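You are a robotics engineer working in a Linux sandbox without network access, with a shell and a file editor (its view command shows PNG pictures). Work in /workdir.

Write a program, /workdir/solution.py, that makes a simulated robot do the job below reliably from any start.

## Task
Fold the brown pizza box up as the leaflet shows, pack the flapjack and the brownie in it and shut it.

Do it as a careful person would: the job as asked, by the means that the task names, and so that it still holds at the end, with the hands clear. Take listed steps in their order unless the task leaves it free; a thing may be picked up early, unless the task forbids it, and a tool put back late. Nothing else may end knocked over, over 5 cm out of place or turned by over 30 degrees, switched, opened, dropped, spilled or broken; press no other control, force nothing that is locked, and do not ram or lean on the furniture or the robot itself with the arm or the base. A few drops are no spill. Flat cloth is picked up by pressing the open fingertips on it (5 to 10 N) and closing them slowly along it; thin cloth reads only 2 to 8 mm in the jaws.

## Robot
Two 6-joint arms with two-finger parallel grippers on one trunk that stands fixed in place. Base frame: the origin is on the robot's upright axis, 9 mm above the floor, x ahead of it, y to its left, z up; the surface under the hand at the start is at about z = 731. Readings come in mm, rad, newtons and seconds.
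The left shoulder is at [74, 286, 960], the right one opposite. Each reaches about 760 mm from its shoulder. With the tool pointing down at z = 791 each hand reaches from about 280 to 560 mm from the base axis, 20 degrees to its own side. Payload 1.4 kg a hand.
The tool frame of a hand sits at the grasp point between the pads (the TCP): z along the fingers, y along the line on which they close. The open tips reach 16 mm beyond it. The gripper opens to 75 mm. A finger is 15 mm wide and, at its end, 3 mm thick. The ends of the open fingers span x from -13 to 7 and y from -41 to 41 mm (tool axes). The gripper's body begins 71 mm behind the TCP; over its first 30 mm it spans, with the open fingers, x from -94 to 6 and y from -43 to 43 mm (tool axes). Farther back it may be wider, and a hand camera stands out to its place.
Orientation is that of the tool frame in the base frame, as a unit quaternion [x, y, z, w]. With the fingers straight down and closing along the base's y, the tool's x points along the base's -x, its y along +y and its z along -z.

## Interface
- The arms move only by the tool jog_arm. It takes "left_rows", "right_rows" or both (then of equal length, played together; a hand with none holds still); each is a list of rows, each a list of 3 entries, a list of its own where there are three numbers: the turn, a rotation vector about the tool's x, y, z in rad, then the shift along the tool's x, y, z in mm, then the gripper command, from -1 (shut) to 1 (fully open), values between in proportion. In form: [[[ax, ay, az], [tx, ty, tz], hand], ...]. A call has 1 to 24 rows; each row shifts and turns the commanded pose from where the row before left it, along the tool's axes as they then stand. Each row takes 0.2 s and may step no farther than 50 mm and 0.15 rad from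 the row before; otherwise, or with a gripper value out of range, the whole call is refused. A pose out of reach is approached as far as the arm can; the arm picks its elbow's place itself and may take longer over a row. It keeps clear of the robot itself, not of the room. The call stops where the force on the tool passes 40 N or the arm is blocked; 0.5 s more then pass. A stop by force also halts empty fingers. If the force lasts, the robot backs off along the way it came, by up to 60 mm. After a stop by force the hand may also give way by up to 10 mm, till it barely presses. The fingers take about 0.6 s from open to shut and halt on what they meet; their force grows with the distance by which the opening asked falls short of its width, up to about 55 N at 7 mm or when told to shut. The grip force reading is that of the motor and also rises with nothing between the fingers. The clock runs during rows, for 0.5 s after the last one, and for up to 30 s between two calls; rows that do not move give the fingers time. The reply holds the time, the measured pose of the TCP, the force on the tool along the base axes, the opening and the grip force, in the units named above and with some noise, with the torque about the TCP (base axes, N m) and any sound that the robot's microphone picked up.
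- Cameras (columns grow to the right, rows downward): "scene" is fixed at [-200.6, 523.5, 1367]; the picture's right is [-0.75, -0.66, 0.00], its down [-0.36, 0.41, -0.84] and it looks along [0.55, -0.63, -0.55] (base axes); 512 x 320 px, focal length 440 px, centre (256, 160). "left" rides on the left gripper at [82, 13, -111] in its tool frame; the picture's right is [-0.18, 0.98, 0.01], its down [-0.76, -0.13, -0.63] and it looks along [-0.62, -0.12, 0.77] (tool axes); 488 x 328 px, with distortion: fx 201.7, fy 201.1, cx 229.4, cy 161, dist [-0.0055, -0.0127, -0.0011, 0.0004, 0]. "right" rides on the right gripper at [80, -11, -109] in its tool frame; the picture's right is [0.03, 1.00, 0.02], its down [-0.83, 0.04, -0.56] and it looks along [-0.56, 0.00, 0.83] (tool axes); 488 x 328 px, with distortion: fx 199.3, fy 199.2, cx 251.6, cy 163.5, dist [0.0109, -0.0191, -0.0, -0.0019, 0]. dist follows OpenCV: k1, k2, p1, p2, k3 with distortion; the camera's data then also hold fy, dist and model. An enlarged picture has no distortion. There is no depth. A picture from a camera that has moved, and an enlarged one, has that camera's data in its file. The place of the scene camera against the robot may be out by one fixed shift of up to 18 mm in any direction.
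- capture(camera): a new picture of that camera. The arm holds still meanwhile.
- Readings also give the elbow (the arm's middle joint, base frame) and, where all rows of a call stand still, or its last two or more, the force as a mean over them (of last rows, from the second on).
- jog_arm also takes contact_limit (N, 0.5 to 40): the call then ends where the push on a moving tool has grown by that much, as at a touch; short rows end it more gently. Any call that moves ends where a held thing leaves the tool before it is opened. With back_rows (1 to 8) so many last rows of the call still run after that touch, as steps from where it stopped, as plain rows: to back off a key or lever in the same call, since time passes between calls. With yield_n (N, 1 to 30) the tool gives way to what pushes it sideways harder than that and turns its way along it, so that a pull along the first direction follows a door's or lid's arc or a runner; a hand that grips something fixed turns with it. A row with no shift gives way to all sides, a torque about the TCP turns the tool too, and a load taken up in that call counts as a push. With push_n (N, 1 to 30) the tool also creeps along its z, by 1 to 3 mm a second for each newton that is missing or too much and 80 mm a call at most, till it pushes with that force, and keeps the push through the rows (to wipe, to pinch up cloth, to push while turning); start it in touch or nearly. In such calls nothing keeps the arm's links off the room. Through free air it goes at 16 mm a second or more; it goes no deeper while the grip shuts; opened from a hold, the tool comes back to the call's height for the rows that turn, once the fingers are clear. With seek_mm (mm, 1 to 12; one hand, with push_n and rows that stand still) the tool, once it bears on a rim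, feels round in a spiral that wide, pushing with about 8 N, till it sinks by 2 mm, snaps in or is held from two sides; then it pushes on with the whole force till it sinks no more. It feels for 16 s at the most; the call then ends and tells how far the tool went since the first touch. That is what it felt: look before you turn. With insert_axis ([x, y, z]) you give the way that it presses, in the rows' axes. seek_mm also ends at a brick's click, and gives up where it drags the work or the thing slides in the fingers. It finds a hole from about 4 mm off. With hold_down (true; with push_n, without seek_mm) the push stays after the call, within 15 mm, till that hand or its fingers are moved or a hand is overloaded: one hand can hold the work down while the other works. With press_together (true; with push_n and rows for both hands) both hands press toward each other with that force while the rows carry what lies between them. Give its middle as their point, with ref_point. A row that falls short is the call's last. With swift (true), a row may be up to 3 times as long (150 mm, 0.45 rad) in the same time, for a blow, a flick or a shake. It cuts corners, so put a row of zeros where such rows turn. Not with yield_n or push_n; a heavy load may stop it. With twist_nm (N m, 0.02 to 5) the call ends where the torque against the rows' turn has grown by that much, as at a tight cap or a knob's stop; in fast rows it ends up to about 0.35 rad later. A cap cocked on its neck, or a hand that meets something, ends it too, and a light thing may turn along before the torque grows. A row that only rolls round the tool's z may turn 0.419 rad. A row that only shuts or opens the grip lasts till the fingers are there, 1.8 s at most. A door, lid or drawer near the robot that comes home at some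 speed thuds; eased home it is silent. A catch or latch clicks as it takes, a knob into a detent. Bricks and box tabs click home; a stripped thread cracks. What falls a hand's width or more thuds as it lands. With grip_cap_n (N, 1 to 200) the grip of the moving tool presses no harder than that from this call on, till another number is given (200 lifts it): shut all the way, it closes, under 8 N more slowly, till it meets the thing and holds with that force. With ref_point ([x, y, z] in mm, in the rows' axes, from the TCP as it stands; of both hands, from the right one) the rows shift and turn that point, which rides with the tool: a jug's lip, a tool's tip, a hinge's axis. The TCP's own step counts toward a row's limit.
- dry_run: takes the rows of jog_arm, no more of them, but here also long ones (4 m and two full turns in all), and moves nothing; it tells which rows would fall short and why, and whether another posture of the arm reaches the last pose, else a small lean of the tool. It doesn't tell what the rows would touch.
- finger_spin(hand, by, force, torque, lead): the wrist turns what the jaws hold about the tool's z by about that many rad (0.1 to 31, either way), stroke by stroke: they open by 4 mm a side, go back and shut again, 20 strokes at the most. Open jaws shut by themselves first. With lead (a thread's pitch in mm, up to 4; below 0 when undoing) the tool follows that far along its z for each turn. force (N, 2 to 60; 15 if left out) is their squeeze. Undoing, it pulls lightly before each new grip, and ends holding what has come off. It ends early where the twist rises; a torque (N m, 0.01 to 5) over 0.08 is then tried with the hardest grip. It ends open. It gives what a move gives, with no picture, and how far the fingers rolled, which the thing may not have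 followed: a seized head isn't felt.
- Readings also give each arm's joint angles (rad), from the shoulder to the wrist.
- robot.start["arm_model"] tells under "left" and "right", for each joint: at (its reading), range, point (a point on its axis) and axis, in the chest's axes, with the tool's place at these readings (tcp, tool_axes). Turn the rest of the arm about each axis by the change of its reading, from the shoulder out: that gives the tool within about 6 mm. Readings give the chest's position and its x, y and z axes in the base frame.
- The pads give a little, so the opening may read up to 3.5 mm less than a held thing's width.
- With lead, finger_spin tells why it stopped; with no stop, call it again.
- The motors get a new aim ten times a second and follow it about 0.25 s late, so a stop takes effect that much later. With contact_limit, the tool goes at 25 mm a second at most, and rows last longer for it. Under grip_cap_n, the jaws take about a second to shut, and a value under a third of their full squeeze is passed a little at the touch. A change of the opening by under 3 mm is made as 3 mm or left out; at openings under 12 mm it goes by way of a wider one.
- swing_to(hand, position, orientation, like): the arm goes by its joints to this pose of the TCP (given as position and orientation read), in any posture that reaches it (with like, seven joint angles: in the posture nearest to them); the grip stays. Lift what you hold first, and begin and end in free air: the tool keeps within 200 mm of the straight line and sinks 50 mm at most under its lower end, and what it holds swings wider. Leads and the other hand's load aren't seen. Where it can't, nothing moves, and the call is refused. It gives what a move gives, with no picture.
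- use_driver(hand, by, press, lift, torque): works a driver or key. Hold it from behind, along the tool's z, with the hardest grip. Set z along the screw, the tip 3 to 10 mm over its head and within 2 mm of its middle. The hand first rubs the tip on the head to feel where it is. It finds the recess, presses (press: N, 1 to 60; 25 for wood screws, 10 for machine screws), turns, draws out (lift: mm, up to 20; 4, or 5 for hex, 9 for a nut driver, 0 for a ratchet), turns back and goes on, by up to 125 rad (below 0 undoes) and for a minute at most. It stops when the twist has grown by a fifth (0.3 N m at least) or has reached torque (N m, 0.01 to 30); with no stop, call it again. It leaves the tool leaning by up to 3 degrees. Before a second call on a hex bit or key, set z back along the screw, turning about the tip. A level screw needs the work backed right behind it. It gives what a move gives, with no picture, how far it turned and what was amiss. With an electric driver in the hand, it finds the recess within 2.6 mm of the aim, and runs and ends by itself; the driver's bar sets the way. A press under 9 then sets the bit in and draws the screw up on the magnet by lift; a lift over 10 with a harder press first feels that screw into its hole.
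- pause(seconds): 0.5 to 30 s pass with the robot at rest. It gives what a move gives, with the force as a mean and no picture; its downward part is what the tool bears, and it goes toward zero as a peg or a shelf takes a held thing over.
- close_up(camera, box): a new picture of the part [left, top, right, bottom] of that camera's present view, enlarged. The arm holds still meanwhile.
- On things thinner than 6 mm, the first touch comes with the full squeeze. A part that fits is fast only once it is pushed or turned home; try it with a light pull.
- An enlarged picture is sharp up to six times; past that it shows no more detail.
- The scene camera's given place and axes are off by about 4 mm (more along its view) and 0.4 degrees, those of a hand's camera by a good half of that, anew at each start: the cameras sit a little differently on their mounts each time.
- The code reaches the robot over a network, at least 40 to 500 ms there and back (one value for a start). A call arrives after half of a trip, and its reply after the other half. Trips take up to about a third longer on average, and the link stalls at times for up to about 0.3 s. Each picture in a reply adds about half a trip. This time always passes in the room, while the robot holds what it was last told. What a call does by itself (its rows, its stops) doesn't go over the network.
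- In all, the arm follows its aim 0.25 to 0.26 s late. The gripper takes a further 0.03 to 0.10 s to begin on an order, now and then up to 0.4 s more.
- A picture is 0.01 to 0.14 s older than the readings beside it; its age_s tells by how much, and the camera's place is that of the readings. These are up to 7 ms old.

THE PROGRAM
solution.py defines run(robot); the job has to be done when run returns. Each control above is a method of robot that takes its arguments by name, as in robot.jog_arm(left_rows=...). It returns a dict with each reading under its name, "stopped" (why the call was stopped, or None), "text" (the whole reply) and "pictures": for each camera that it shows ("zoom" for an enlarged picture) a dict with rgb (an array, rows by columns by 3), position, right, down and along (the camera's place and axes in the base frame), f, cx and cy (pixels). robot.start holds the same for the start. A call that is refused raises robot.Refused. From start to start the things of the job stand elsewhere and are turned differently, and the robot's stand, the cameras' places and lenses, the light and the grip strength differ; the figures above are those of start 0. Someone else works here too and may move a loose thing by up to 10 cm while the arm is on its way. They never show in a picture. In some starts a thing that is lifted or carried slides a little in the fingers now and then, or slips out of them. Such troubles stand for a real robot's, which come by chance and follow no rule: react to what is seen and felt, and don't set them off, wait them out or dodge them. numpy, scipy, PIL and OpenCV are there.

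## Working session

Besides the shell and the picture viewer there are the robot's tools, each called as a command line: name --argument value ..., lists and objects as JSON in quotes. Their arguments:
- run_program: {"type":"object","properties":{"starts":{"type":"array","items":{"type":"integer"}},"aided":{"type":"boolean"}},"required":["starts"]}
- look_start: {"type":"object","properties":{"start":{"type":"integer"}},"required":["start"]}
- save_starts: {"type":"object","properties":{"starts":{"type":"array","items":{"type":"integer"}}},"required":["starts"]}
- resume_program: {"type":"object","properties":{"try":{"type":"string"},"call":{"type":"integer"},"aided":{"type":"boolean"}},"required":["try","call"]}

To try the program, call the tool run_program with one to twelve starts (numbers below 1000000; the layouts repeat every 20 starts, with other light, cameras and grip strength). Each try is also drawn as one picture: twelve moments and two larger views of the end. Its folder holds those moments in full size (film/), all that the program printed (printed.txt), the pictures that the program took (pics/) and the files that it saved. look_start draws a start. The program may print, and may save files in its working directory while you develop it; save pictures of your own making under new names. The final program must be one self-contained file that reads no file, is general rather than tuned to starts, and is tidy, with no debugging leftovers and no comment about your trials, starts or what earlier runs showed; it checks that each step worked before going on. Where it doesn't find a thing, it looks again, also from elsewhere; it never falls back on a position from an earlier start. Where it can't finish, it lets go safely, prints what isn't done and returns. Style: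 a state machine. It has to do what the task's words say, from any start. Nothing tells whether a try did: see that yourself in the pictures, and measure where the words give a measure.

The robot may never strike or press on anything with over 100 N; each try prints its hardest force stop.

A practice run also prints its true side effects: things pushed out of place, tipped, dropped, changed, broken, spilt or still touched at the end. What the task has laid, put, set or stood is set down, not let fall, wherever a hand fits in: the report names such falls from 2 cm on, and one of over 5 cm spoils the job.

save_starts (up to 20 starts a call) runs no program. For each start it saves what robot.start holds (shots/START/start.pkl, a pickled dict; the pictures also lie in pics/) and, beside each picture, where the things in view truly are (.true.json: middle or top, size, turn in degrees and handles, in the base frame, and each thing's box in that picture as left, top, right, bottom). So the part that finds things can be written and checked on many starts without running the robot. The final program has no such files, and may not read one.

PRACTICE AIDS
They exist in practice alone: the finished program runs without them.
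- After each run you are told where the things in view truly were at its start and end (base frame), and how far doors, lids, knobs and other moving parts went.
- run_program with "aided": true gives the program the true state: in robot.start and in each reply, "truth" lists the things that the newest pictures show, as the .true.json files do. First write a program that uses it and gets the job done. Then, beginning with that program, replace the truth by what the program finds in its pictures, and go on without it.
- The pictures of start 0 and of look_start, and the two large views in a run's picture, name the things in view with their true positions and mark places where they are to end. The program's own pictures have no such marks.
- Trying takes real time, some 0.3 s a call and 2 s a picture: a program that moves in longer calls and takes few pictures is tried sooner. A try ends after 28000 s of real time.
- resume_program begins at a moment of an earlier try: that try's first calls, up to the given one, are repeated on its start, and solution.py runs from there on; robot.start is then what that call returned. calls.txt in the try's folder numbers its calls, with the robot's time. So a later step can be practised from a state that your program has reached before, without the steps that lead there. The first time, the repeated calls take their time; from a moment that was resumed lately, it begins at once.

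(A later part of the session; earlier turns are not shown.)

```bash
cd /workdir; cat dev/fold.py
```

```text
from rig import *  #DEV

DEPTHS = {"side": SIDE_END - SIDE_U, "wing": WING_END - WING_U, "flap": FLAP_V - FLAP_END, "inne": INNER_END - INNER_V}
CREASE_MOMENT = 200.0       # N mm that it takes to bend a long crease
TILTS = (0, 10, -10, 20, -20, 30, -30, 40, -40)


def cos(degrees):
    return np.cos(np.radians(degrees))


def sin(degrees):
    return np.sin(np.radians(degrees))


def on_panel(radius, angle):
    """Place (outward from the crease, above the table) on the outer face of a panel at this angle."""
    return np.array([radius * cos(angle) + CARD / 2 * sin(angle), radius * sin(angle) + CARD / 2 * (1 - cos(angle))])


class Stance:
    """A way for a hand to stand astride a crease that lies on the table, with an outer and an inner finger."""

    def __init__(self, rig, name, along, tilt, facing, lean=0):
        self.rig, self.name, self.along, self.tilt, self.facing, self.lean = rig, name, along, tilt, facing, lean

    def __repr__(self): return str((self.name, self.along, self.tilt, self.facing, self.lean))  #DEV

    def axes(self):
        """Outward, up and along the crease, from the table under it."""
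        _, point, direction, _ = PANELS[self.name]
        out = np.array([*direction, 0.0])
        along = np.cross(out, UP)
        return self.rig.box() @ frame(np.c_[out, UP, along], np.r_[point, 0] + self.along * np.abs(along))

    def finger(self, width, which=1):
        """The lower inner corner of the outer (1) or inner (-1) fingertip, in the hand's axes."""
        return TIP + [-5 * np.sign(self.tilt * self.facing), which * self.facing * width / 2, 0]

    def way(self, place, lean, width, push=(0, 0), which=1, opening=None, step=5.0):
        """That fingertip at a place (outward, up), the hand's top leaning outward by some degrees."""
        axes, at = self.axes(), self.finger(width, which)
        y, z = self.facing * np.array([cos(lean), -sin(lean), 0]), -np.array([sin(lean), cos(lean), 0])
        R = np.c_[np.cross(y, z), y, z] @ turn([0, np.radians(self.tilt) * self.facing, 0])
        return Way(axes @ frame(R, np.r_[place, 0] - R @ at), width if opening is None else opening,
                   axes[:3, :2] @ push, step, at)

    def swing_axes(self, angle):
        """Onward, toward the crease and along it, for a panel at this angle."""
        return self.axes()[:3, :3] @ turn([0, 0, np.radians(angle + 90)])


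def stances(rig, name, alongs, leans=(0,)):
    return [Stance(rig, name, along, tilt, facing, lean)
            for tilt, lean, along, facing in product(TILTS, leans, alongs, (1, -1))]


def pressing_pose(rig, place, heading, tilt, facing, height=CARD):
    """Both open fingertips on a place of the blank, the hand's top tilted toward a heading."""
    back = np.array([cos(heading), sin(heading), 0])
    z = -cos(tilt) * UP - sin(tilt) * back
    y = facing * np.cross(UP, back)
    R = np.c_[np.cross(y, z), y, z]
    return rig.box() @ frame(R, np.r_[place, height] - R @ (TIP - [4 * facing * (tilt > 0), 0, 0]))


def pressing_options(arm, places):
    sign = 1 if arm.side == "left" else -1
    return [(place, sign * heading, tilt, facing) for tilt, place, heading, facing
            in product((0, 15, 30, 40, 50), places, (90, 115, 65, 140, 40, 180), (1, -1))]


def choose_with_hold(rig, arm, plan, options, places, force):
    """An option for the working hand, and the waypoint at which the other one presses the blank down meanwhile."""
    def hold(option):
        return [Way(pressing_pose(rig, *option), 50, -force * UP, touch=()), Way(pressing_pose(rig, *option, 85), 50)]

    option, holding = rig.choose_both(arm, plan, options, hold, pressing_options(rig.other(arm), places))
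    return option, hold(holding)[0]


def press_down(rig, arm, way, first=False):
    rig.hover(arm, way, first=first)
    rig.go(arm, Way(frame(origin=12 * UP) @ way.pose, step=15), Way(way.pose, step=4),
           Way(way.pose, push=-4 * UP, step=2), Way(way.pose, push=way.push[:3], step=8))


def pry_up(rig, arm, name, alongs):
    """Lifts a flat panel's edge off the table: the inner finger holds the blank down, the outer one pinches
    the edge, and the hand rolls about the inner one. Gives whether the edge was caught."""
    depth, load = DEPTHS[name[:4]], (-5, -25)
    foot = (depth + 6 - FULL_OPEN, CARD)

    def rolled(stance, angle, span, push=load):
        reach = on_panel(depth, angle) - (depth - span, CARD)
        lean = -np.degrees(np.arctan2(reach[1], reach[0]))
        return stance.way(foot, lean, np.linalg.norm(reach), push, -1, opening=50, step=4.5)

    stance = rig.choose(arm, lambda s: [s.way(foot, 3, FULL_OPEN, (0, load[1]), -1), rolled(s, 45, 69),
                                        s.way((foot[0], 85), 3, FULL_OPEN, which=-1)], stances(rig, name, alongs))
    above = stance.way((foot[0], 10), 4, FULL_OPEN, which=-1, step=12)
    rig.hover(arm, above)
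    rig.go(arm, above)
    rig.trim(arm)
    rig.go(arm, stance.way(foot, 3, FULL_OPEN, which=-1, step=3), stance.way(foot, 3, FULL_OPEN, (0, load[1]), -1, step=8))
    rig.go(arm, stance.way(foot, 2.5, 69, load, -1, opening=50, step=100), rest=5, grip_cap_n=14)
    span = arm.width
    debug("pry", name, span)  #DEV
    caught = span > 60
    ways = [rolled(stance, angle, span) for angle in (15, 30, 45, 45)] if caught else []
    lean = -25 if caught else 2
    rig.go(arm, *ways, stance.way(foot, lean, span - 5, (0, -4), -1, opening=50, step=12),
           stance.way((foot[0], 8), lean, FULL_OPEN, which=-1))
    rig.lift_off(arm)
    return caught


def bend_over(rig, arm, name, alongs, to_angle, holds, dwell=0):
    """Pushes a panel whose edge is off the table round its crease, while the other hand holds the blank."""
    depth, begin, width = DEPTHS[name[:4]], rig.angles[name], 45
    bite = min(depth * sin(begin), 14)

    def at(stance, angle, push=0.0):
        place = on_panel(depth, angle) - (0, bite) if angle < 80 else on_panel(depth - 13, angle)
        return stance.way(place, stance.lean, width, push * np.array([-sin(angle), cos(angle)]))

    def behind(stance, height):
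        return stance.way((depth * cos(begin) + 7, height), stance.lean, width, step=12)

    def plan(stance):
        return [behind(stance, 85), at(stance, begin, 6), at(stance, 90, 8), at(stance, to_angle, 14)]

    holder = rig.other(arm)
    stance, hold = choose_with_hold(rig, arm, plan, stances(rig, name, alongs, (12, 5)), holds, 18)
    rig.hover(arm, behind(stance, 5))
    press_down(rig, holder, hold)
    low = depth * sin(begin) - bite
    rig.go(arm, behind(stance, low + 6))
    rig.trim(arm, 1.5)
    rig.go(arm, stance.way((depth * cos(begin) + 2, low), stance.lean, width, (0, -2)))
    angles = np.linspace(begin + 8, to_angle, int((to_angle - begin) / 16) + 1)
    reached = rig.follow(arm, [at(stance, angle) for angle in angles], map(stance.swing_axes, angles),
                         (3, 0, -2), (20, 4, 2), (CREASE_MOMENT / depth, 3, 0))
    debug("bent", name, watch(rig))  #DEV
    for _ in range(dwell*bool(rig.robot)): rig.robot.pause(seconds=30)  #DEV
    rig.go(arm, *[at(stance, angle) for angle in angles[angles > 60][::-2]])
    rig.lift_off(arm)
    rig.lift_off(holder)
    return reached == len(angles)


def drag_blank(rig, arm, to, places):
    """Slides the blank toward a place (x, y, yaw) with the open fingertips pressed on it."""
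    shift = frame(turn([0, 0, to[2]]), [*to[:2], rig.table]) @ inverse(rig.box())

    def plan(option):
        pose, above = pressing_pose(rig, *option), pressing_pose(rig, *option, 85)
        return [Way(pose, FULL_OPEN, -10 * UP, touch=()), Way(shift @ pose, FULL_OPEN, -10 * UP),
                Way(above, FULL_OPEN), Way(shift @ above, FULL_OPEN)]

    option = rig.choose(arm, plan, pressing_options(arm, places))
    first, last = plan(option)[:2]
    press_down(rig, arm, first, True)
    before = arm.pose()
    push = 4 * unit(last.pose[:3, 3] - first.pose[:3, 3]) - 10 * UP
    rig.go(arm, Way(first.pose, push=push), Way(last.pose, push=push, step=6), last)
    moved = arm.pose() @ inverse(before) @ rig.box()
    rig.box_moved(6, 0.04, [*moved[:2, 3], np.arctan2(moved[1, 0], moved[0, 0])])
    rig.lift_off(arm)


def ear_way(rig, name, angle, heading, tilt, lift=0.0):
    """Shut fingertips against the outer face of an ear that stands on its side wall."""
    _, (u, v), (_, end), _ = PANELS[name]
    T = panel_frames({**rig.angles, name: angle})[name]
    tip = apply(T, [np.sign(u) * (SIDE_U + 27), v + end * 36, -5])
    back = np.array([0, end, 0])
    z = -cos(tilt) * UP - sin(tilt) * back
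    y = unit(np.cross(z, [cos(heading), sin(heading), 0]))
    R = np.c_[np.cross(y, z), y, z]
    return Way(rig.box() @ frame(R, tip + lift * UP - R @ (TIP + [3, 0, 0])), 1, step=7)


def tuck_ear(rig, arm, name, to_angle, holds):
    """Swings an ear into the box while the other hand holds it."""
    angles = [*np.linspace(rig.angles[name] - 20, to_angle, 9), to_angle - 25, to_angle - 50]

    def plan(option):
        return [ear_way(rig, name, angles[0], *option, 55)] + [ear_way(rig, name, a, *option) for a in angles[:9:4]]

    outward = 0 if name.endswith("+") else 180
    options = [(outward + off, tilt) for tilt in (0, 15, 25) for off in (0, 30, -30, 60, -60, 90, -90, 135, -135, 180)]
    option, hold = choose_with_hold(rig, arm, plan, options, holds, 12)
    ways = [ear_way(rig, name, angle, *option) for angle in angles]
    rig.hover(arm, ways[0])
    press_down(rig, rig.other(arm), hold)
    rig.go(arm, *ways[:9], grip_cap_n=200)
    rig.trim(arm, 3)
    debug("ear", name, watch(rig))  #DEV
    rig.go(arm, *ways[9:])
    rig.lift_off(arm)
    rig.lift_off(rig.other(arm))


def polar(radius, angle):
    return radius * np.array([cos(angle), sin(angle)])


class FrontStance(Stance):
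    """A way for a hand to work on the front wall from outside, with the back of its inner finger."""

    def leading(self, place, push=(0, 0), step=5, width=1):
        return self.way(place + np.array([2.5, 0]), self.lean, width, push, -1, step=step)

    def on_edge(self, shape, bite):
        """Where the fingertip lies when it reaches a bite past the inner wall's edge."""
        T = inverse(self.axes()) @ self.rig.box() @ panel_frames(dict(zip(FRONT, shape)))["inner"]
        return apply(T, (0, INNER_END, 0))[:2] - polar(bite, max(90 - self.lean, sum(shape)))

    def rolling(self, shape):
        """The inner finger on the inner wall, the outer one behind the front wall."""
        place = self.on_edge(shape, 10)
        return self.leading(place, width=max((5 - place[0]) / cos(self.lean), 1))

    def pinching(self):
        return [self.way((4, 19), 15, 35, (0, -3), step=3), self.way((2.5, 18), 5, 27, (-2, -2), step=3),
                self.way((2, 17), 0, 18, (-3, -1), step=3)]


FRONT = ("front", "top", "inner")


def take_front_stance(rig, arm, height, along=0):
    """Brings a hand before the front wall, and has the other one hold the box."""
    def plan(stance):
        return ([stance.leading((110, up)) for up in (85, height)] + stance.pinching()[-1:]
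                + [stance.rolling(shape) for shape in ((60, 20, 20), (95, 40, 40))])

    options = [FrontStance(rig, "front", along, tilt, facing, 24) for tilt, facing in product(TILTS, (1, -1))]
    angles, rig.angles = rig.angles, {**rig.angles, **dict.fromkeys(FRONT, 90)}
    stance, hold = choose_with_hold(rig, arm, plan, options, [(0, -45), (-25, -45), (0, -125)], 16)
    rig.angles = angles
    rig.hover(arm, stance.leading((110, height)))
    press_down(rig, rig.other(arm), hold)
    return stance


def raise_front(rig, arm):
    """Lifts the inner wall's edge, takes a deeper bite of it, and pushes the front wall upright and the creases
    on top of it as far as they go."""
    stance = take_front_stance(rig, arm, 3)
    leading = stance.leading
    rig.go(arm, leading((109, 8), step=12), grip_cap_n=200)
    rig.trim(arm, 1.5)
    rig.go(arm, leading((102, 1), (0, -2)), leading((100, 1), (-3, 0)))
    lifting = (10, 20, 30, 40, 50)
    rig.follow(arm, [leading(polar(98 - angle / 12, angle)) for angle in lifting],
               map(stance.swing_axes, lifting), (1, 0, -2), (8, 3, 2), (2, 2, 0))
    rig.go(arm, leading(polar(100, 30)), leading((115, 30)))
    sense(rig, {'front': 16, 'top': 5, 'inner': 10})  #DEV
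    touch = stance.on_edge([rig.angles[name] for name in FRONT], 11)
    rig.go(arm, leading(touch + (8, 0)))
    rig.trim(arm, 1.5)
    rig.go(arm, leading(touch, (-1.5, 0)))
    shapes = [(25, 8, 18), (42, 8, 18), (60, 8, 18), (78, 8, 18), (94, 10, 20), (99, 24, 26), (100, 38, 34)]
    rig.follow(arm, [leading(stance.on_edge(shape, 11)) for shape in shapes],
               [stance.swing_axes(sum(shape)) for shape in shapes], (1, -3, -2), (9, 1.5, 2), (2, 1, 0))
    rig.go(arm, leading((0, 88)), leading((50, 80)), leading((70, 85)))
    rig.lift_off(rig.other(arm))


def roll_inner(rig, arm):
    """Rolls the inner wall down over the ears, and pinches both walls together so that the tabs go home."""
    stance = take_front_stance(rig, arm, 60, -45)
    touch = stance.on_edge([rig.angles[name] for name in FRONT], 10)
    rig.go(arm, stance.leading(touch + (10, 0), step=12), grip_cap_n=200)
    rig.trim(arm, 1.5)
    shapes = [(70, 26, 26), (78, 34, 32), (82, 41, 39), (83, 49, 47), (84, 56, 56), (84, 64, 64)]
    reached = rig.follow(arm, [stance.rolling(shape) for shape in shapes],
                         [stance.swing_axes(sum(shape)) for shape in shapes], (1, -2, -2), (18, 2.5, 2), (2, 0.5, 0))
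    snap(rig, (0, 70, 30), 150)  #DEV
    for way in stance.pinching():
        rig.go(arm, way)
        tell(rig, 'pinch', arm)  #DEV
    rig.go(arm, stance.way((1.5, 17), 0, 10, (-2, -1), opening=0), rest=6, grip_cap_n=14)
    tell(rig, 'pinched', arm)  #DEV
    rig.angles.update(dict.fromkeys(FRONT + ("side+", "side-", "front ear+", "front ear-"), 90))
    other = rig.other(arm)
    rig.lift_off(other)

    def plan(option):
        return [Way(pressing_pose(rig, *option, 52), 20, -25 * UP), Way(pressing_pose(rig, *option, 85), 20)]

    ridge = plan(rig.choose(other, plan, pressing_options(other, [(60, 86)])))[0]
    rig.hover(other, ridge, first=False)
    rig.go(other, Way(frame(origin=10 * UP) @ ridge.pose))
    rig.trim(other, 1.2)
    rig.go(other, Way(ridge.pose, step=4), Way(ridge.pose, push=-4 * UP, step=2))
    for force in (10, 16, 22, 28):
        rig.go(other, Way(ridge.pose, push=-force * UP, step=6))
        debug('ridge', force, watch(rig))  #DEV
    snap(rig, (0, 70, 30), 150)  #DEV
    rig.go(arm, stance.way((8, 20), 0, 24), rest=3)
    rig.lift_off(other)
    rig.lift_off(arm)
```

```bash
cd /workdir; cat dev/arm.py dev/rig.py
```

```text
from box import *  #DEV

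FULL_OPEN = 75.0
DRAG = np.array([7, 21, 15, 13, 15, 15]) * 1e-3         # rad by which friction lets each joint trail
STIFFNESS = np.array([80, 80, 80, 10, 10, 10]) * 1e3    # N mm / rad
TIP = np.array([0.0, 0.0, 16.0])
UP = np.array([0.0, 0.0, 1.0])
PARKED = np.array([-0.1, 0.1, 1.6, 1.3, 1.57, 0.0])

# An arm's unknown errors: foot turn and shift, joint zeros, sag under weight, play, hand turn and shift.
ERROR_MEAN = np.r_[0, -0.02, 0, 0, 0, 0, [0] * 6, 0.008, 0, 0.008, 0.015, 0.003, [0.001] * 5, [0] * 6]
ERROR_SPREAD = np.r_[[0.008] * 3, [12] * 3, 0.015, 0.02, 0.02, 0.05, 0.03, 0.07, 0.015, 0.015, 0.015, 0.02,
                     [0.001] * 6, [0.005] * 3, [1.5] * 3]


class Trouble(Exception):
    """A step did not work."""


class Way:
    """A waypoint: true hand pose, opening, force to press with at a point of the hand, mm per row,
    and the only standing panels that the fingers may touch (None: any)."""

    def __init__(self, pose, opening=None, push=(0, 0, 0), step=20.0, at=TIP, touch=None):
        self.pose, self.opening, self.step, self.at, self.touch = pose, opening, step, at, touch
        self.push = np.r_[push, np.cross(pose[:3, :3] @ (at - TIP), push)]


class Arm:
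    """One arm: what it was told, what it reads, and where its hand truly is."""

    holding = False

    def __init__(self, side, start):
        self.side = side
        self.chain = Chain(start["arm_model"][side], np.array(start["chest position"]))
        self.errors = ERROR_MEAN.copy()
        self.aim = np.array(start["arm_model"][side]["at"])[JOINTS]
        self.opening, self.push, self.lead = FULL_OPEN, np.zeros(6), np.zeros(6)
        self.read(start)
        self.wanted = self.q.copy()
        self.mount = inverse(self.chain.pose(self.aim)) @ camera_frame(start["pictures"][side])
        self.lens = self.mount.copy()

    def read(self, reply):
        q = np.array(reply[self.side + "_joint angles"])[JOINTS]
        J = self.chain.jacobian(q)[:3]
        miss = np.array(reply[self.side + "_position"]) - self.chain.pose(q)[:3, 3]
        self.q = q + J.T @ np.linalg.solve(J @ J.T + 4e4 * np.eye(3), miss)
        self.width = reply[self.side + "_gripper_width"]
        self.force = np.array(reply.get(self.side + "_mean force", reply[self.side + "_wrist_force"]))

    def let_be(self):
        """Takes the place that the arm has got to as the one that it was told."""
        self.aim, self.wanted, self.push, self.lead = self.q.copy(), self.q.copy(), np.zeros(6), np.zeros(6)

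    def back_drag(self, q):
        """The friction against turning each joint backward; the shoulder then lifts the arm's weight."""
        reach = np.linalg.norm((self.chain.pose(q)[:3, 3] - self.chain.points[0])[:2])
        return np.r_[DRAG[0], 0.003 + 6e-5 * reach, DRAG[2:]]

    def strain(self):
        """To which side of its play each joint is drawn, from -1 to 1."""
        return np.clip((self.aim - self.q) / DRAG, -1, 1)

    def corrected(self, q, strain=0.0, slopes=False):
        """True hand pose at these joint readings; with slopes, also its change (hand axes) with each error."""
        e, chain = self.errors, self.chain
        lever = -chain.jacobian(q, (-44, 0, -90))[2] / [1, 400, 300, 100, 100, 1]
        bends = np.hstack([np.eye(6), np.diag(lever)[:, 1:5], -np.eye(6) * strain])
        true = q + bends @ e[6:22]
        R = turn(e[:3])
        T = frame(R, e[3:6] + chain.points[1] - R @ chain.points[1]) @ chain.pose(true) @ frame(turn(e[22:25]), e[25:])
        if not slopes:
            return T
        J = chain.jacobian(true)
        back = T[:3, :3].T
        foot = np.block([[back, np.zeros((3, 3))], [back @ np.cross(np.eye(3), T[:3, 3] - chain.points[1]).T, back]])
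        return T, np.hstack([foot, np.vstack([back @ R @ J[3:], back @ R @ J[:3]]) @ bends, np.eye(6)])

    def pose(self):
        return self.corrected(self.q, self.strain())

    def goal(self):
        """The pose that was last asked for."""
        return self.corrected(self.wanted)

    def joints_for(self, pose):
        read = pose
        for _ in range(3):
            q = self.chain.solve(read)
            read = self.chain.pose(q) @ inverse(self.corrected(q)) @ pose
        return self.chain.solve(read)

    def press_angles(self, q, push):
        return self.chain.jacobian(q, TIP).T @ push / STIFFNESS

    def lines(self, ways):
        """Steps (joints, opening, push) along straight lines through the waypoints."""
        T, opening, push, steps = self.goal(), self.opening, self.push, []
        for way in ways:
            to_open = opening if way.opening is None else way.opening
            swing = np.linalg.norm(turn_vector(T[:3, :3].T @ way.pose[:3, :3]))
            length = max(np.linalg.norm(way.pose[:3, 3] - T[:3, 3]), 100 * swing, abs(to_open - opening) / 2,
                         2 * np.linalg.norm((way.push - push)[:3]))
            count = max(1, int(np.ceil(max(length / way.step, swing / 0.09) - 1e-3)))
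            for share in np.arange(1, count + 1) / count:
                steps.append((self.joints_for(blend(T, way.pose, share)), opening + share * (to_open - opening),
                              push + share * (way.push - push)))
            T, opening, push = way.pose, to_open, way.push
        return steps

    def sweep(self, route, opening=FULL_OPEN):
        """Steps along straight lines of the joints, eased at both ends."""
        if np.ndim(route) == 1: route = [self.wanted, route]  #DEV
        legs = (np.abs(np.diff(route, axis=0)) / [0.06, 0.06, 0.06, 0.08, 0.08, 0.09]).max(1) + 1e-6
        count = int(legs.sum()) + 2
        gone = legs.sum() * (1 - np.cos(np.pi * np.arange(1, count + 1) / count)) / 2
        joints = np.array([np.interp(gone, np.r_[0, legs.cumsum()], angles) for angles in np.transpose(route)])
        return [(q, opening, np.zeros(6)) for q in joints.T]

    def aims(self, steps):
        """What to tell the joints and the fingers for these steps; each joint is led by what friction takes back."""
        aims = []
        for q, opening, push in steps:
            self.lead = np.clip(self.lead + 5 * (q - self.wanted), -0.95 * self.back_drag(q), 0.95 * DRAG)
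            self.wanted, self.opening, self.push = q, opening, push
            aims.append((q + self.lead + self.press_angles(q, push), opening))
        return aims

    def trimmed_aim(self):
        """An aim that takes up what each joint still lacks."""
        lack = self.wanted - self.q + self.errors[16:22] * self.strain()
        drag = np.where(lack > 0, DRAG, self.back_drag(self.q))
        lead = np.sign(lack) * np.clip((self.aim - self.q) * np.sign(lack), 0.75 * drag, 1.6 * drag)
        self.lead = np.where(np.abs(lack) > 0.0012, lead, self.aim - self.wanted)
        return self.wanted + self.lead, self.opening

    def spaced(self, aims):
        """The aims within the joints' ranges, with more between those that lie over a row apart."""
        spaced, A = [], self.chain.pose(self.aim)
        for aim, opening in aims:
            aim = np.clip(aim, self.chain.limits[:, 0] + 0.015, self.chain.limits[:, 1] - 0.015)
            B = self.chain.pose(aim)
            spin, shift = np.linalg.norm(twist(inverse(A) @ B).reshape(2, 3), axis=1)
            count = int(max(shift / 48, spin / 0.145)) + 1
            spaced += [(self.chain.solve(blend(A, B, i / count)), opening) for i in range(1, count)] + [(aim, opening)]
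            A = B
        return spaced

    def row(self, aim, opening):
        step = twist(inverse(self.chain.pose(self.aim)) @ self.chain.pose(aim))
        self.aim = aim
        return [step[:3].tolist(), step[3:].tolist(), float(np.clip(2 * opening / FULL_OPEN - 1, -1, 1))]
from arm import *  #DEV
from see import *  #DEV
from clear import *  #DEV
from itertools import product

ARMS_APART = 24.0
MOST_LACK = 13.0
APEXES = np.array([[5.2, -38.6, 15.0], [5.2, 38.6, 15.0]])


class Rig:
    """Both arms and what is known of the box; every look at the box also improves the arms' calibration."""

    def __init__(self, robot):
        self.robot = robot
        self.left, self.right = Arm("left", robot.start), Arm("right", robot.start)
        self.arms = (self.left, self.right)
        self.table = 740.0
        self.angles = dict.fromkeys(CREASES, 0.0)
        self.places, self.drifts, self.sights = [], [], []
        self.covariance = np.diag(np.tile(ERROR_SPREAD, 2) ** 2)

    # Motion

    def send(self, aims, rest=1, **options):
        """Plays the arms' aims together, and some rows of rest. Card that springs away from a finger stops
        the robot as a lost load would; the move then goes on from there."""
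        aims = {arm: arm.spaced(its) for arm, its in aims.items()}
        count = max(map(len, aims.values())) + rest
        aims = {arm: its + its[-1:] * (count - len(its)) for arm, its in aims.items()}
        for first in range(0, count, 24):
            rows = {arm.side + "_rows": [arm.row(*aim) for aim in its[first:first + 24]] for arm, its in aims.items()}
            reply = self.robot.jog_arm(**rows, **options)
            for arm in self.arms:
                arm.read(reply)
            if reply.get('heard'): debug('! sound', reply['heard'])  #DEV
            stopped = reply["stopped"] or ""
            if "left the tool" in stopped and not (self.left.holding or self.right.holding):
                debug('!', stopped[:60])  #DEV
                row = re.search(r"row (\d+)", stopped)
                done = first + (int(row[1]) - 1 if row else 0)
                remaining = {arm: aims[arm][done:] if arm in aims else [(arm.aim, arm.opening)] for arm in self.arms}
                for arm in self.arms:
                    arm.aim = arm.q.copy()
                return self.send(remaining, **options)
            if stopped or "out of reach" in reply["text"]:
                for arm in self.arms:
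                    arm.let_be()
                raise Trouble("a move was cut short: %s" % (stopped or "out of reach"))

    def play(self, steps, **options):
        for arm, its in steps.items():
            if min(arm.chain.margin(q) for q, _, _ in its) < 0.01:
                debug(min((q for q, _, _ in its), key=arm.chain.margin).round(2).tolist())  #DEV
                raise Trouble("the %s hand can't reach" % arm.side)
        self.send({arm: arm.aims(its) for arm, its in steps.items()}, **options)

    def go(self, arm, *ways, **options):
        self.play({arm: arm.lines(ways)}, **options)

    def reset(self, arm):
        """Tells the robot anew, as an absolute pose, where an arm in free air is meant to be."""
        T = arm.chain.pose(arm.aim)
        reply = self.robot.swing_to(hand=arm.side, position=T[:3, 3].tolist(), like=np.insert(arm.aim, 2, 0).tolist(),
                                    orientation=Rotation.from_matrix(T[:3, :3]).as_quat().tolist())
        arm.read(reply)

    def trim(self, arm, within=0.8):
        """Nudges a hand in free air until it is where it was asked to be."""
        for _ in range(5):
            if np.linalg.norm(apply(arm.pose(), TIP) - apply(arm.goal(), TIP)) < within:
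                break
            self.send({arm: [arm.trimmed_aim()]})

    def follow(self, arm, ways, axes, low, high, force=(0, 0, 0), slack=5.0):
        """Goes through the waypoints against a load, which is learned on the way in each waypoint's own axes
        and kept within bounds. Gives how many waypoints were reached."""
        force = np.array(force, float)
        for reached, (way, R) in enumerate(zip(ways, axes)):
            for _ in range(12):
                self.go(arm, Way(way.pose, way.opening, R @ force, way.step, way.at))
                lag = R.T @ (apply(way.pose, way.at) - apply(arm.pose(), way.at))
                give = (R.T @ arm.chain.jacobian(arm.q, way.at)[:3]) ** 2 @ (1 / STIFFNESS)
                was, force = force, np.clip(force + 0.7 * lag / give, low, high)
                debug("follow", reached, was, lag, watch(self))  #DEV
                if lag[0] < slack and abs(force[1] - was[1]) * give[1] < slack:
                    break
                if lag[0] >= slack and was[0] >= high[0]:
                    return reached
        return len(ways)

    # Planning

    def other(self, arm):
        return self.left if arm is self.right else self.right

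    def cramp(self, arm, q, opening, push=np.zeros(6), touch=()):
        """By how many mm the arm would lack room, and its spheres."""
        aim = q + arm.press_angles(q, push) if push.any() else q
        spheres = arm_spheres(arm, q, opening)
        aimed = arm_spheres(arm, aim, opening) if push.any() else spheres
        local = np.c_[apply(inverse(self.box()), spheres[:, :3]), spheres[:, 3]]
        fingers, frames = 2 * len(FINGER), panel_frames(self.angles)
        gaps = panel_gaps(local, frames)
        standing = [gaps[name][:fingers].min() for name, T in frames.items()
                    if touch is not None and name not in touch and T[2, 2] < 0.98]
        lacks = [120 * (0.15 - min(arm.chain.margin(q), 0.1 + arm.chain.margin(aim))),
                 40 - min(trunk_gap(spheres), trunk_gap(aimed)), 14 - min(gap[fingers:].min() for gap in gaps.values()),
                 16 - (local[fingers:, 2] - local[fingers:, 3]).min(), 2 * (9 - min(standing, default=9))]
        self.why = lacks  #DEV
        return max(0, *lacks), spheres

    def rate(self, arm, plan, options):
        """(lack of room, option, spheres) for each option whose waypoints, plan(option), the arm can reach."""
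        for rank, option in enumerate(options):
            worst, filled = 0, []
            for way in plan(option):
                lack, spheres = self.cramp(arm, arm.joints_for(way.pose), way.opening, way.push, way.touch)
                worst = max(worst, lack)
                filled.append(spheres[spheres[:, 3] > 3.5])
                if worst > MOST_LACK:
                    if os.environ.get('WHY'): print(option, np.round(self.why))  #DEV
                    break
            else:
                yield worst + 2 * rank / len(options), option, np.vstack(filled)

    def choose(self, arm, plan, options):
        """The first of the options that leave the arm most room."""
        other = self.other(arm)
        others = arm_spheres(other, other.q, other.width)
        best, least = None, MOST_LACK + 2
        for lack, option, spheres in self.rate(arm, plan, options):
            if os.environ.get('WHY'): print(option, lack, sphere_gap(spheres, others))  #DEV
            lack += max(0, ARMS_APART - sphere_gap(spheres, others))
            if lack < least:
                best, least = option, lack
            if least < 2:
                break
        debug("! choose", arm.side, best, round(least, 1))  #DEV
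        if best is None:
            raise Trouble("the %s hand has no room to work" % arm.side)
        return best

    def choose_both(self, arm, plan, options, others_plan, others_options):
        """An option for each arm, such that they can work side by side."""
        firsts, seconds = (sorted(self.rate(*its), key=lambda rated: rated[0]) for its in
                           ((arm, plan, options), (self.other(arm), others_plan, others_options)))
        best, least = None, MOST_LACK + 2
        for first, second in sorted(product(firsts[:50], seconds[:50]), key=lambda pair: pair[0][0] + pair[1][0]):
            if first[0] + second[0] >= least:
                break
            if os.environ.get('WHY'): print('pair', first[1], second[1], round(first[0]), round(second[0]), round(sphere_gap(first[2], second[2])))  #DEV
            lack = first[0] + second[0] + max(0, ARMS_APART - sphere_gap(first[2], second[2]))
            if lack < least:
                best, least = (first[1], second[1]), lack
        debug("! choose", arm.side, best, round(least, 1), len(firsts), len(seconds))  #DEV
        if best is None:
            raise Trouble("the hands have no room to work together")
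        return best

    def travel(self, arm, q, opening=FULL_OPEN, first=False):
        """Takes a hand through free air to these joint angles, over the box and round the other arm,
        which is parked if this one goes first and finds it in the way."""
        other = self.other(arm)
        others = arm_spheres(other, other.q, other.width)

        def raised(q, by):
            return q + [0, -0.45 * by, -0.25 * by, np.clip(0.7 * by, 0, 1.3 - q[3]), 0, 0]

        def lack(route):
            rooms = (self.cramp(arm, a + share * (b - a), opening)
                     for a, b in zip(route, route[1:]) for share in np.arange(0.05, 1, 0.1))
            return max(max(own, ARMS_APART - sphere_gap(spheres, others)) for own, spheres in rooms)

        best, least = None, np.inf
        for by in (0, 0.25, 0.5, 0.9, 1.4):
            route = [arm.wanted] + [raised(arm.wanted, by), raised(q, by)] * (by > 0) + [q]
            cost = lack(route) + 2 * by
            if cost < least:
                best, least = route, cost
            if cost < 2 * by + 1:
                break
        if first and least > 4 and not np.allclose(other.wanted, PARKED):
            self.travel(other, PARKED)
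            return self.travel(arm, q, opening)
        if least > 5: debug("! travel", arm.side, least, np.round(self.why))  #DEV
        if least > 22:
            raise Trouble("the %s hand has no free way" % arm.side)
        self.play({arm: arm.sweep(best, opening)})

    def hover(self, arm, way, height=85.0, first=True):
        """Takes a hand to a height over a waypoint."""
        lift = self.table + height - apply(way.pose, TIP)[2]
        self.travel(arm, arm.joints_for(frame(origin=lift * UP) @ way.pose), way.opening, first)

    def lift_off(self, arm, height=85.0):
        """Stops pressing, where the hand has got to, and raises it straight up."""
        here = frame(arm.goal()[:3, :3], (arm.pose() if arm.push.any() else arm.goal())[:3, 3])
        lift = max(self.table + height - apply(here, TIP)[2], 10)
        self.go(arm, Way(frame(origin=6 * UP) @ here, step=10), Way(frame(origin=lift * UP) @ here, step=15))

    # Estimation

    def box(self, epoch=-1):
        x, y, yaw = self.places[epoch]
        return frame(turn([0, 0, yaw]), [x, y, self.table])

    def box_moved(self, by_mm, by_rad, to=None):
        """Notes that the box may now be so far from where it was, or from where it was taken to."""
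        self.places.append(np.array(self.places[-1] if to is None else to, float))
        first = len(self.places) == 1
        spread = np.array([by_mm, by_mm, by_rad])
        self.drifts.append((self.places[-1] - (0 if first else self.places[-2]), spread))
        size = len(self.covariance)
        grow = np.vstack([np.eye(size), np.eye(size)[-3:] * (not first)])
        self.covariance = grow @ self.covariance @ grow.T
        self.covariance[-3:, -3:] += np.diag(spread ** 2)

    def predict(self, arm, q, strain, epoch):
        """Hand pose in the box's axes, and its change (hand axes) with every unknown."""
        T, slopes = arm.corrected(q, strain, slopes=True)
        B, count = self.box(epoch), len(ERROR_MEAN)
        H = np.zeros((6, len(self.covariance)))
        first = count * self.arms.index(arm)
        H[:, first:first + count] = slopes
        back, first = T[:3, :3].T, 2 * count + 3 * epoch
        H[3:, first:first + 2] = -back[:, :2]
        H[:, first + 2] = -np.r_[back[:, 2], back @ np.cross([0, 0, 1], T[:3, 3] - B[:3, 3])]
        return inverse(B) @ T, H

    def adjust(self):
        """Fits the arms' errors and the box's places to all sights so far."""
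        count, size = len(ERROR_MEAN), len(self.covariance)
        links = np.eye(size)
        links[2 * count + 3:, 2 * count:-3] -= np.eye(size - 2 * count - 3)
        mean = np.concatenate([ERROR_MEAN, ERROR_MEAN] + [d[0] for d in self.drifts])
        weight = np.concatenate([ERROR_SPREAD, ERROR_SPREAD] + [d[1] for d in self.drifts]) ** -2.0
        for sweep in range(4):
            x = np.concatenate([self.left.errors, self.right.errors] + self.places)
            normal, pull = links.T * weight @ links, links.T * weight @ (mean - links @ x)
            for arm, q, strain, epoch, seen, information in self.sights:
                T, H = self.predict(arm, q, strain, epoch)
                miss = twist(inverse(T) @ seen)
                trust = H.T @ information / (1 + (miss @ information @ miss / 20 if sweep > 1 else 0))
                normal, pull = normal + trust @ H, pull + trust @ miss
            self.covariance = np.linalg.inv(normal)
            x = x + self.covariance @ pull
            self.left.errors, self.right.errors = x[:count], x[count:2 * count]
            self.places = list(x[2 * count:].reshape(-1, 3))

    def picture(self, arm):
        return prepare(self.robot.capture(camera=arm.side)["pictures"][arm.side])

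    def look(self, arm, skip=(), picture=None):
        """Finds the box in the hand's camera, by all panels but the skipped ones. Gives how well it matched."""
        picture = picture or self.picture(arm)
        epoch = len(self.places) - 1
        T, H = self.predict(arm, arm.q, arm.strain(), epoch)
        jitter = np.diag([0.002] * 3 + [0.5] * 3) ** 2
        prior = 2 * H @ self.covariance @ H.T + 9 * jitter
        pieces = [p for p in visible_lines(self.angles, (T @ arm.lens)[:3, 3]) if p[0] not in skip]
        frames = panel_frames(self.angles)
        points = np.array([apply(frames[name], ends) for name, _, ends in pieces])

        def place(x):
            return apply(inverse(T @ frame(turn(x[:3]), x[3:]) @ arm.lens), points)

        x, covariance, match, seen = fit_lines(picture, pieces, place, prior)
        quality = match[seen].mean() if seen.sum() > 15 else 0.0
        debug("look", arm.side, seen.sum(), round(quality, 2), np.degrees(x[:3]), x[3:], overlay=(picture, place(x), match))  #DEV
        if quality > 0.3:
            gained = np.linalg.inv(covariance) - 0.9 * np.linalg.inv(prior)
            x = np.linalg.solve(gained, np.linalg.solve(covariance, x))
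            self.sights.append((arm, arm.q, arm.strain(), epoch, T @ frame(turn(x[:3]), x[3:]),
                                np.linalg.inv(np.linalg.inv(gained) + jitter)))
            self.adjust()
        return quality

    def zoom(self, arm, points, border):
        """Enlarged picture of the part of the hand camera's view that holds these points (hand axes)."""
        whole = self.robot.start["pictures"][arm.side]
        pixels = to_pixels(whole, apply(inverse(arm.lens), points))
        size = np.array(whole["rgb"].shape[1::-1])
        box = np.r_[np.clip(pixels.min(0) - border, 0, size - 40), np.clip(pixels.max(0) + border, 40, size)]
        picture = prepare(self.robot.close_up(camera=arm.side, box=box.astype(int).tolist())["pictures"]["zoom"])
        return picture

    def find_fingertips(self, arm, pictures):
        """Sets the camera's place on the hand by where enlarged pictures on different grounds show the open tips."""
        ys, zs = np.arange(-9, 9, 0.1), np.arange(9, -12, -0.1)
        rays = []
        for tip in APEXES:
            grid = apply(inverse(arm.mount), tip + np.stack(np.broadcast_arrays(0, ys[None], zs[:, None]), -1))
            red = np.max([cv2.remap(p["rgb"][..., 0], to_pixels(p, grid).astype(np.float32), None, cv2.INTER_LINEAR)
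                          for p in pictures], 0)
            low, high = np.percentile(red[-30:], 8), np.median(red[:60])
            labels, _ = ndimage.label(red < (low + high) / 2)
            finger = labels == labels[-1, red[-1].argmin()]
            top = finger.any(1).argmax()
            if high < 1.8 * low + 10 or not 5 < top < len(zs) - 30 or finger[top + 12].sum() > 50:
                return False
            rays.append(unit(tip + [0, ys[finger[top + 12]].mean(), zs[top]] - arm.mount[:3, 3]))
        square = [np.eye(3) - np.outer(ray, ray) for ray in rays]
        lens = np.linalg.solve(sum(square) + 0.02 * np.eye(3),
                               sum(A @ tip for A, tip in zip(square, APEXES)) + 0.02 * arm.mount[:3, 3])
        debug("lens", arm.side, lens - arm.mount[:3, 3])  #DEV
        if np.linalg.norm(lens - arm.mount[:3, 3]) > 9:
            return False
        arm.lens[:3, 3] = lens
        return True
```

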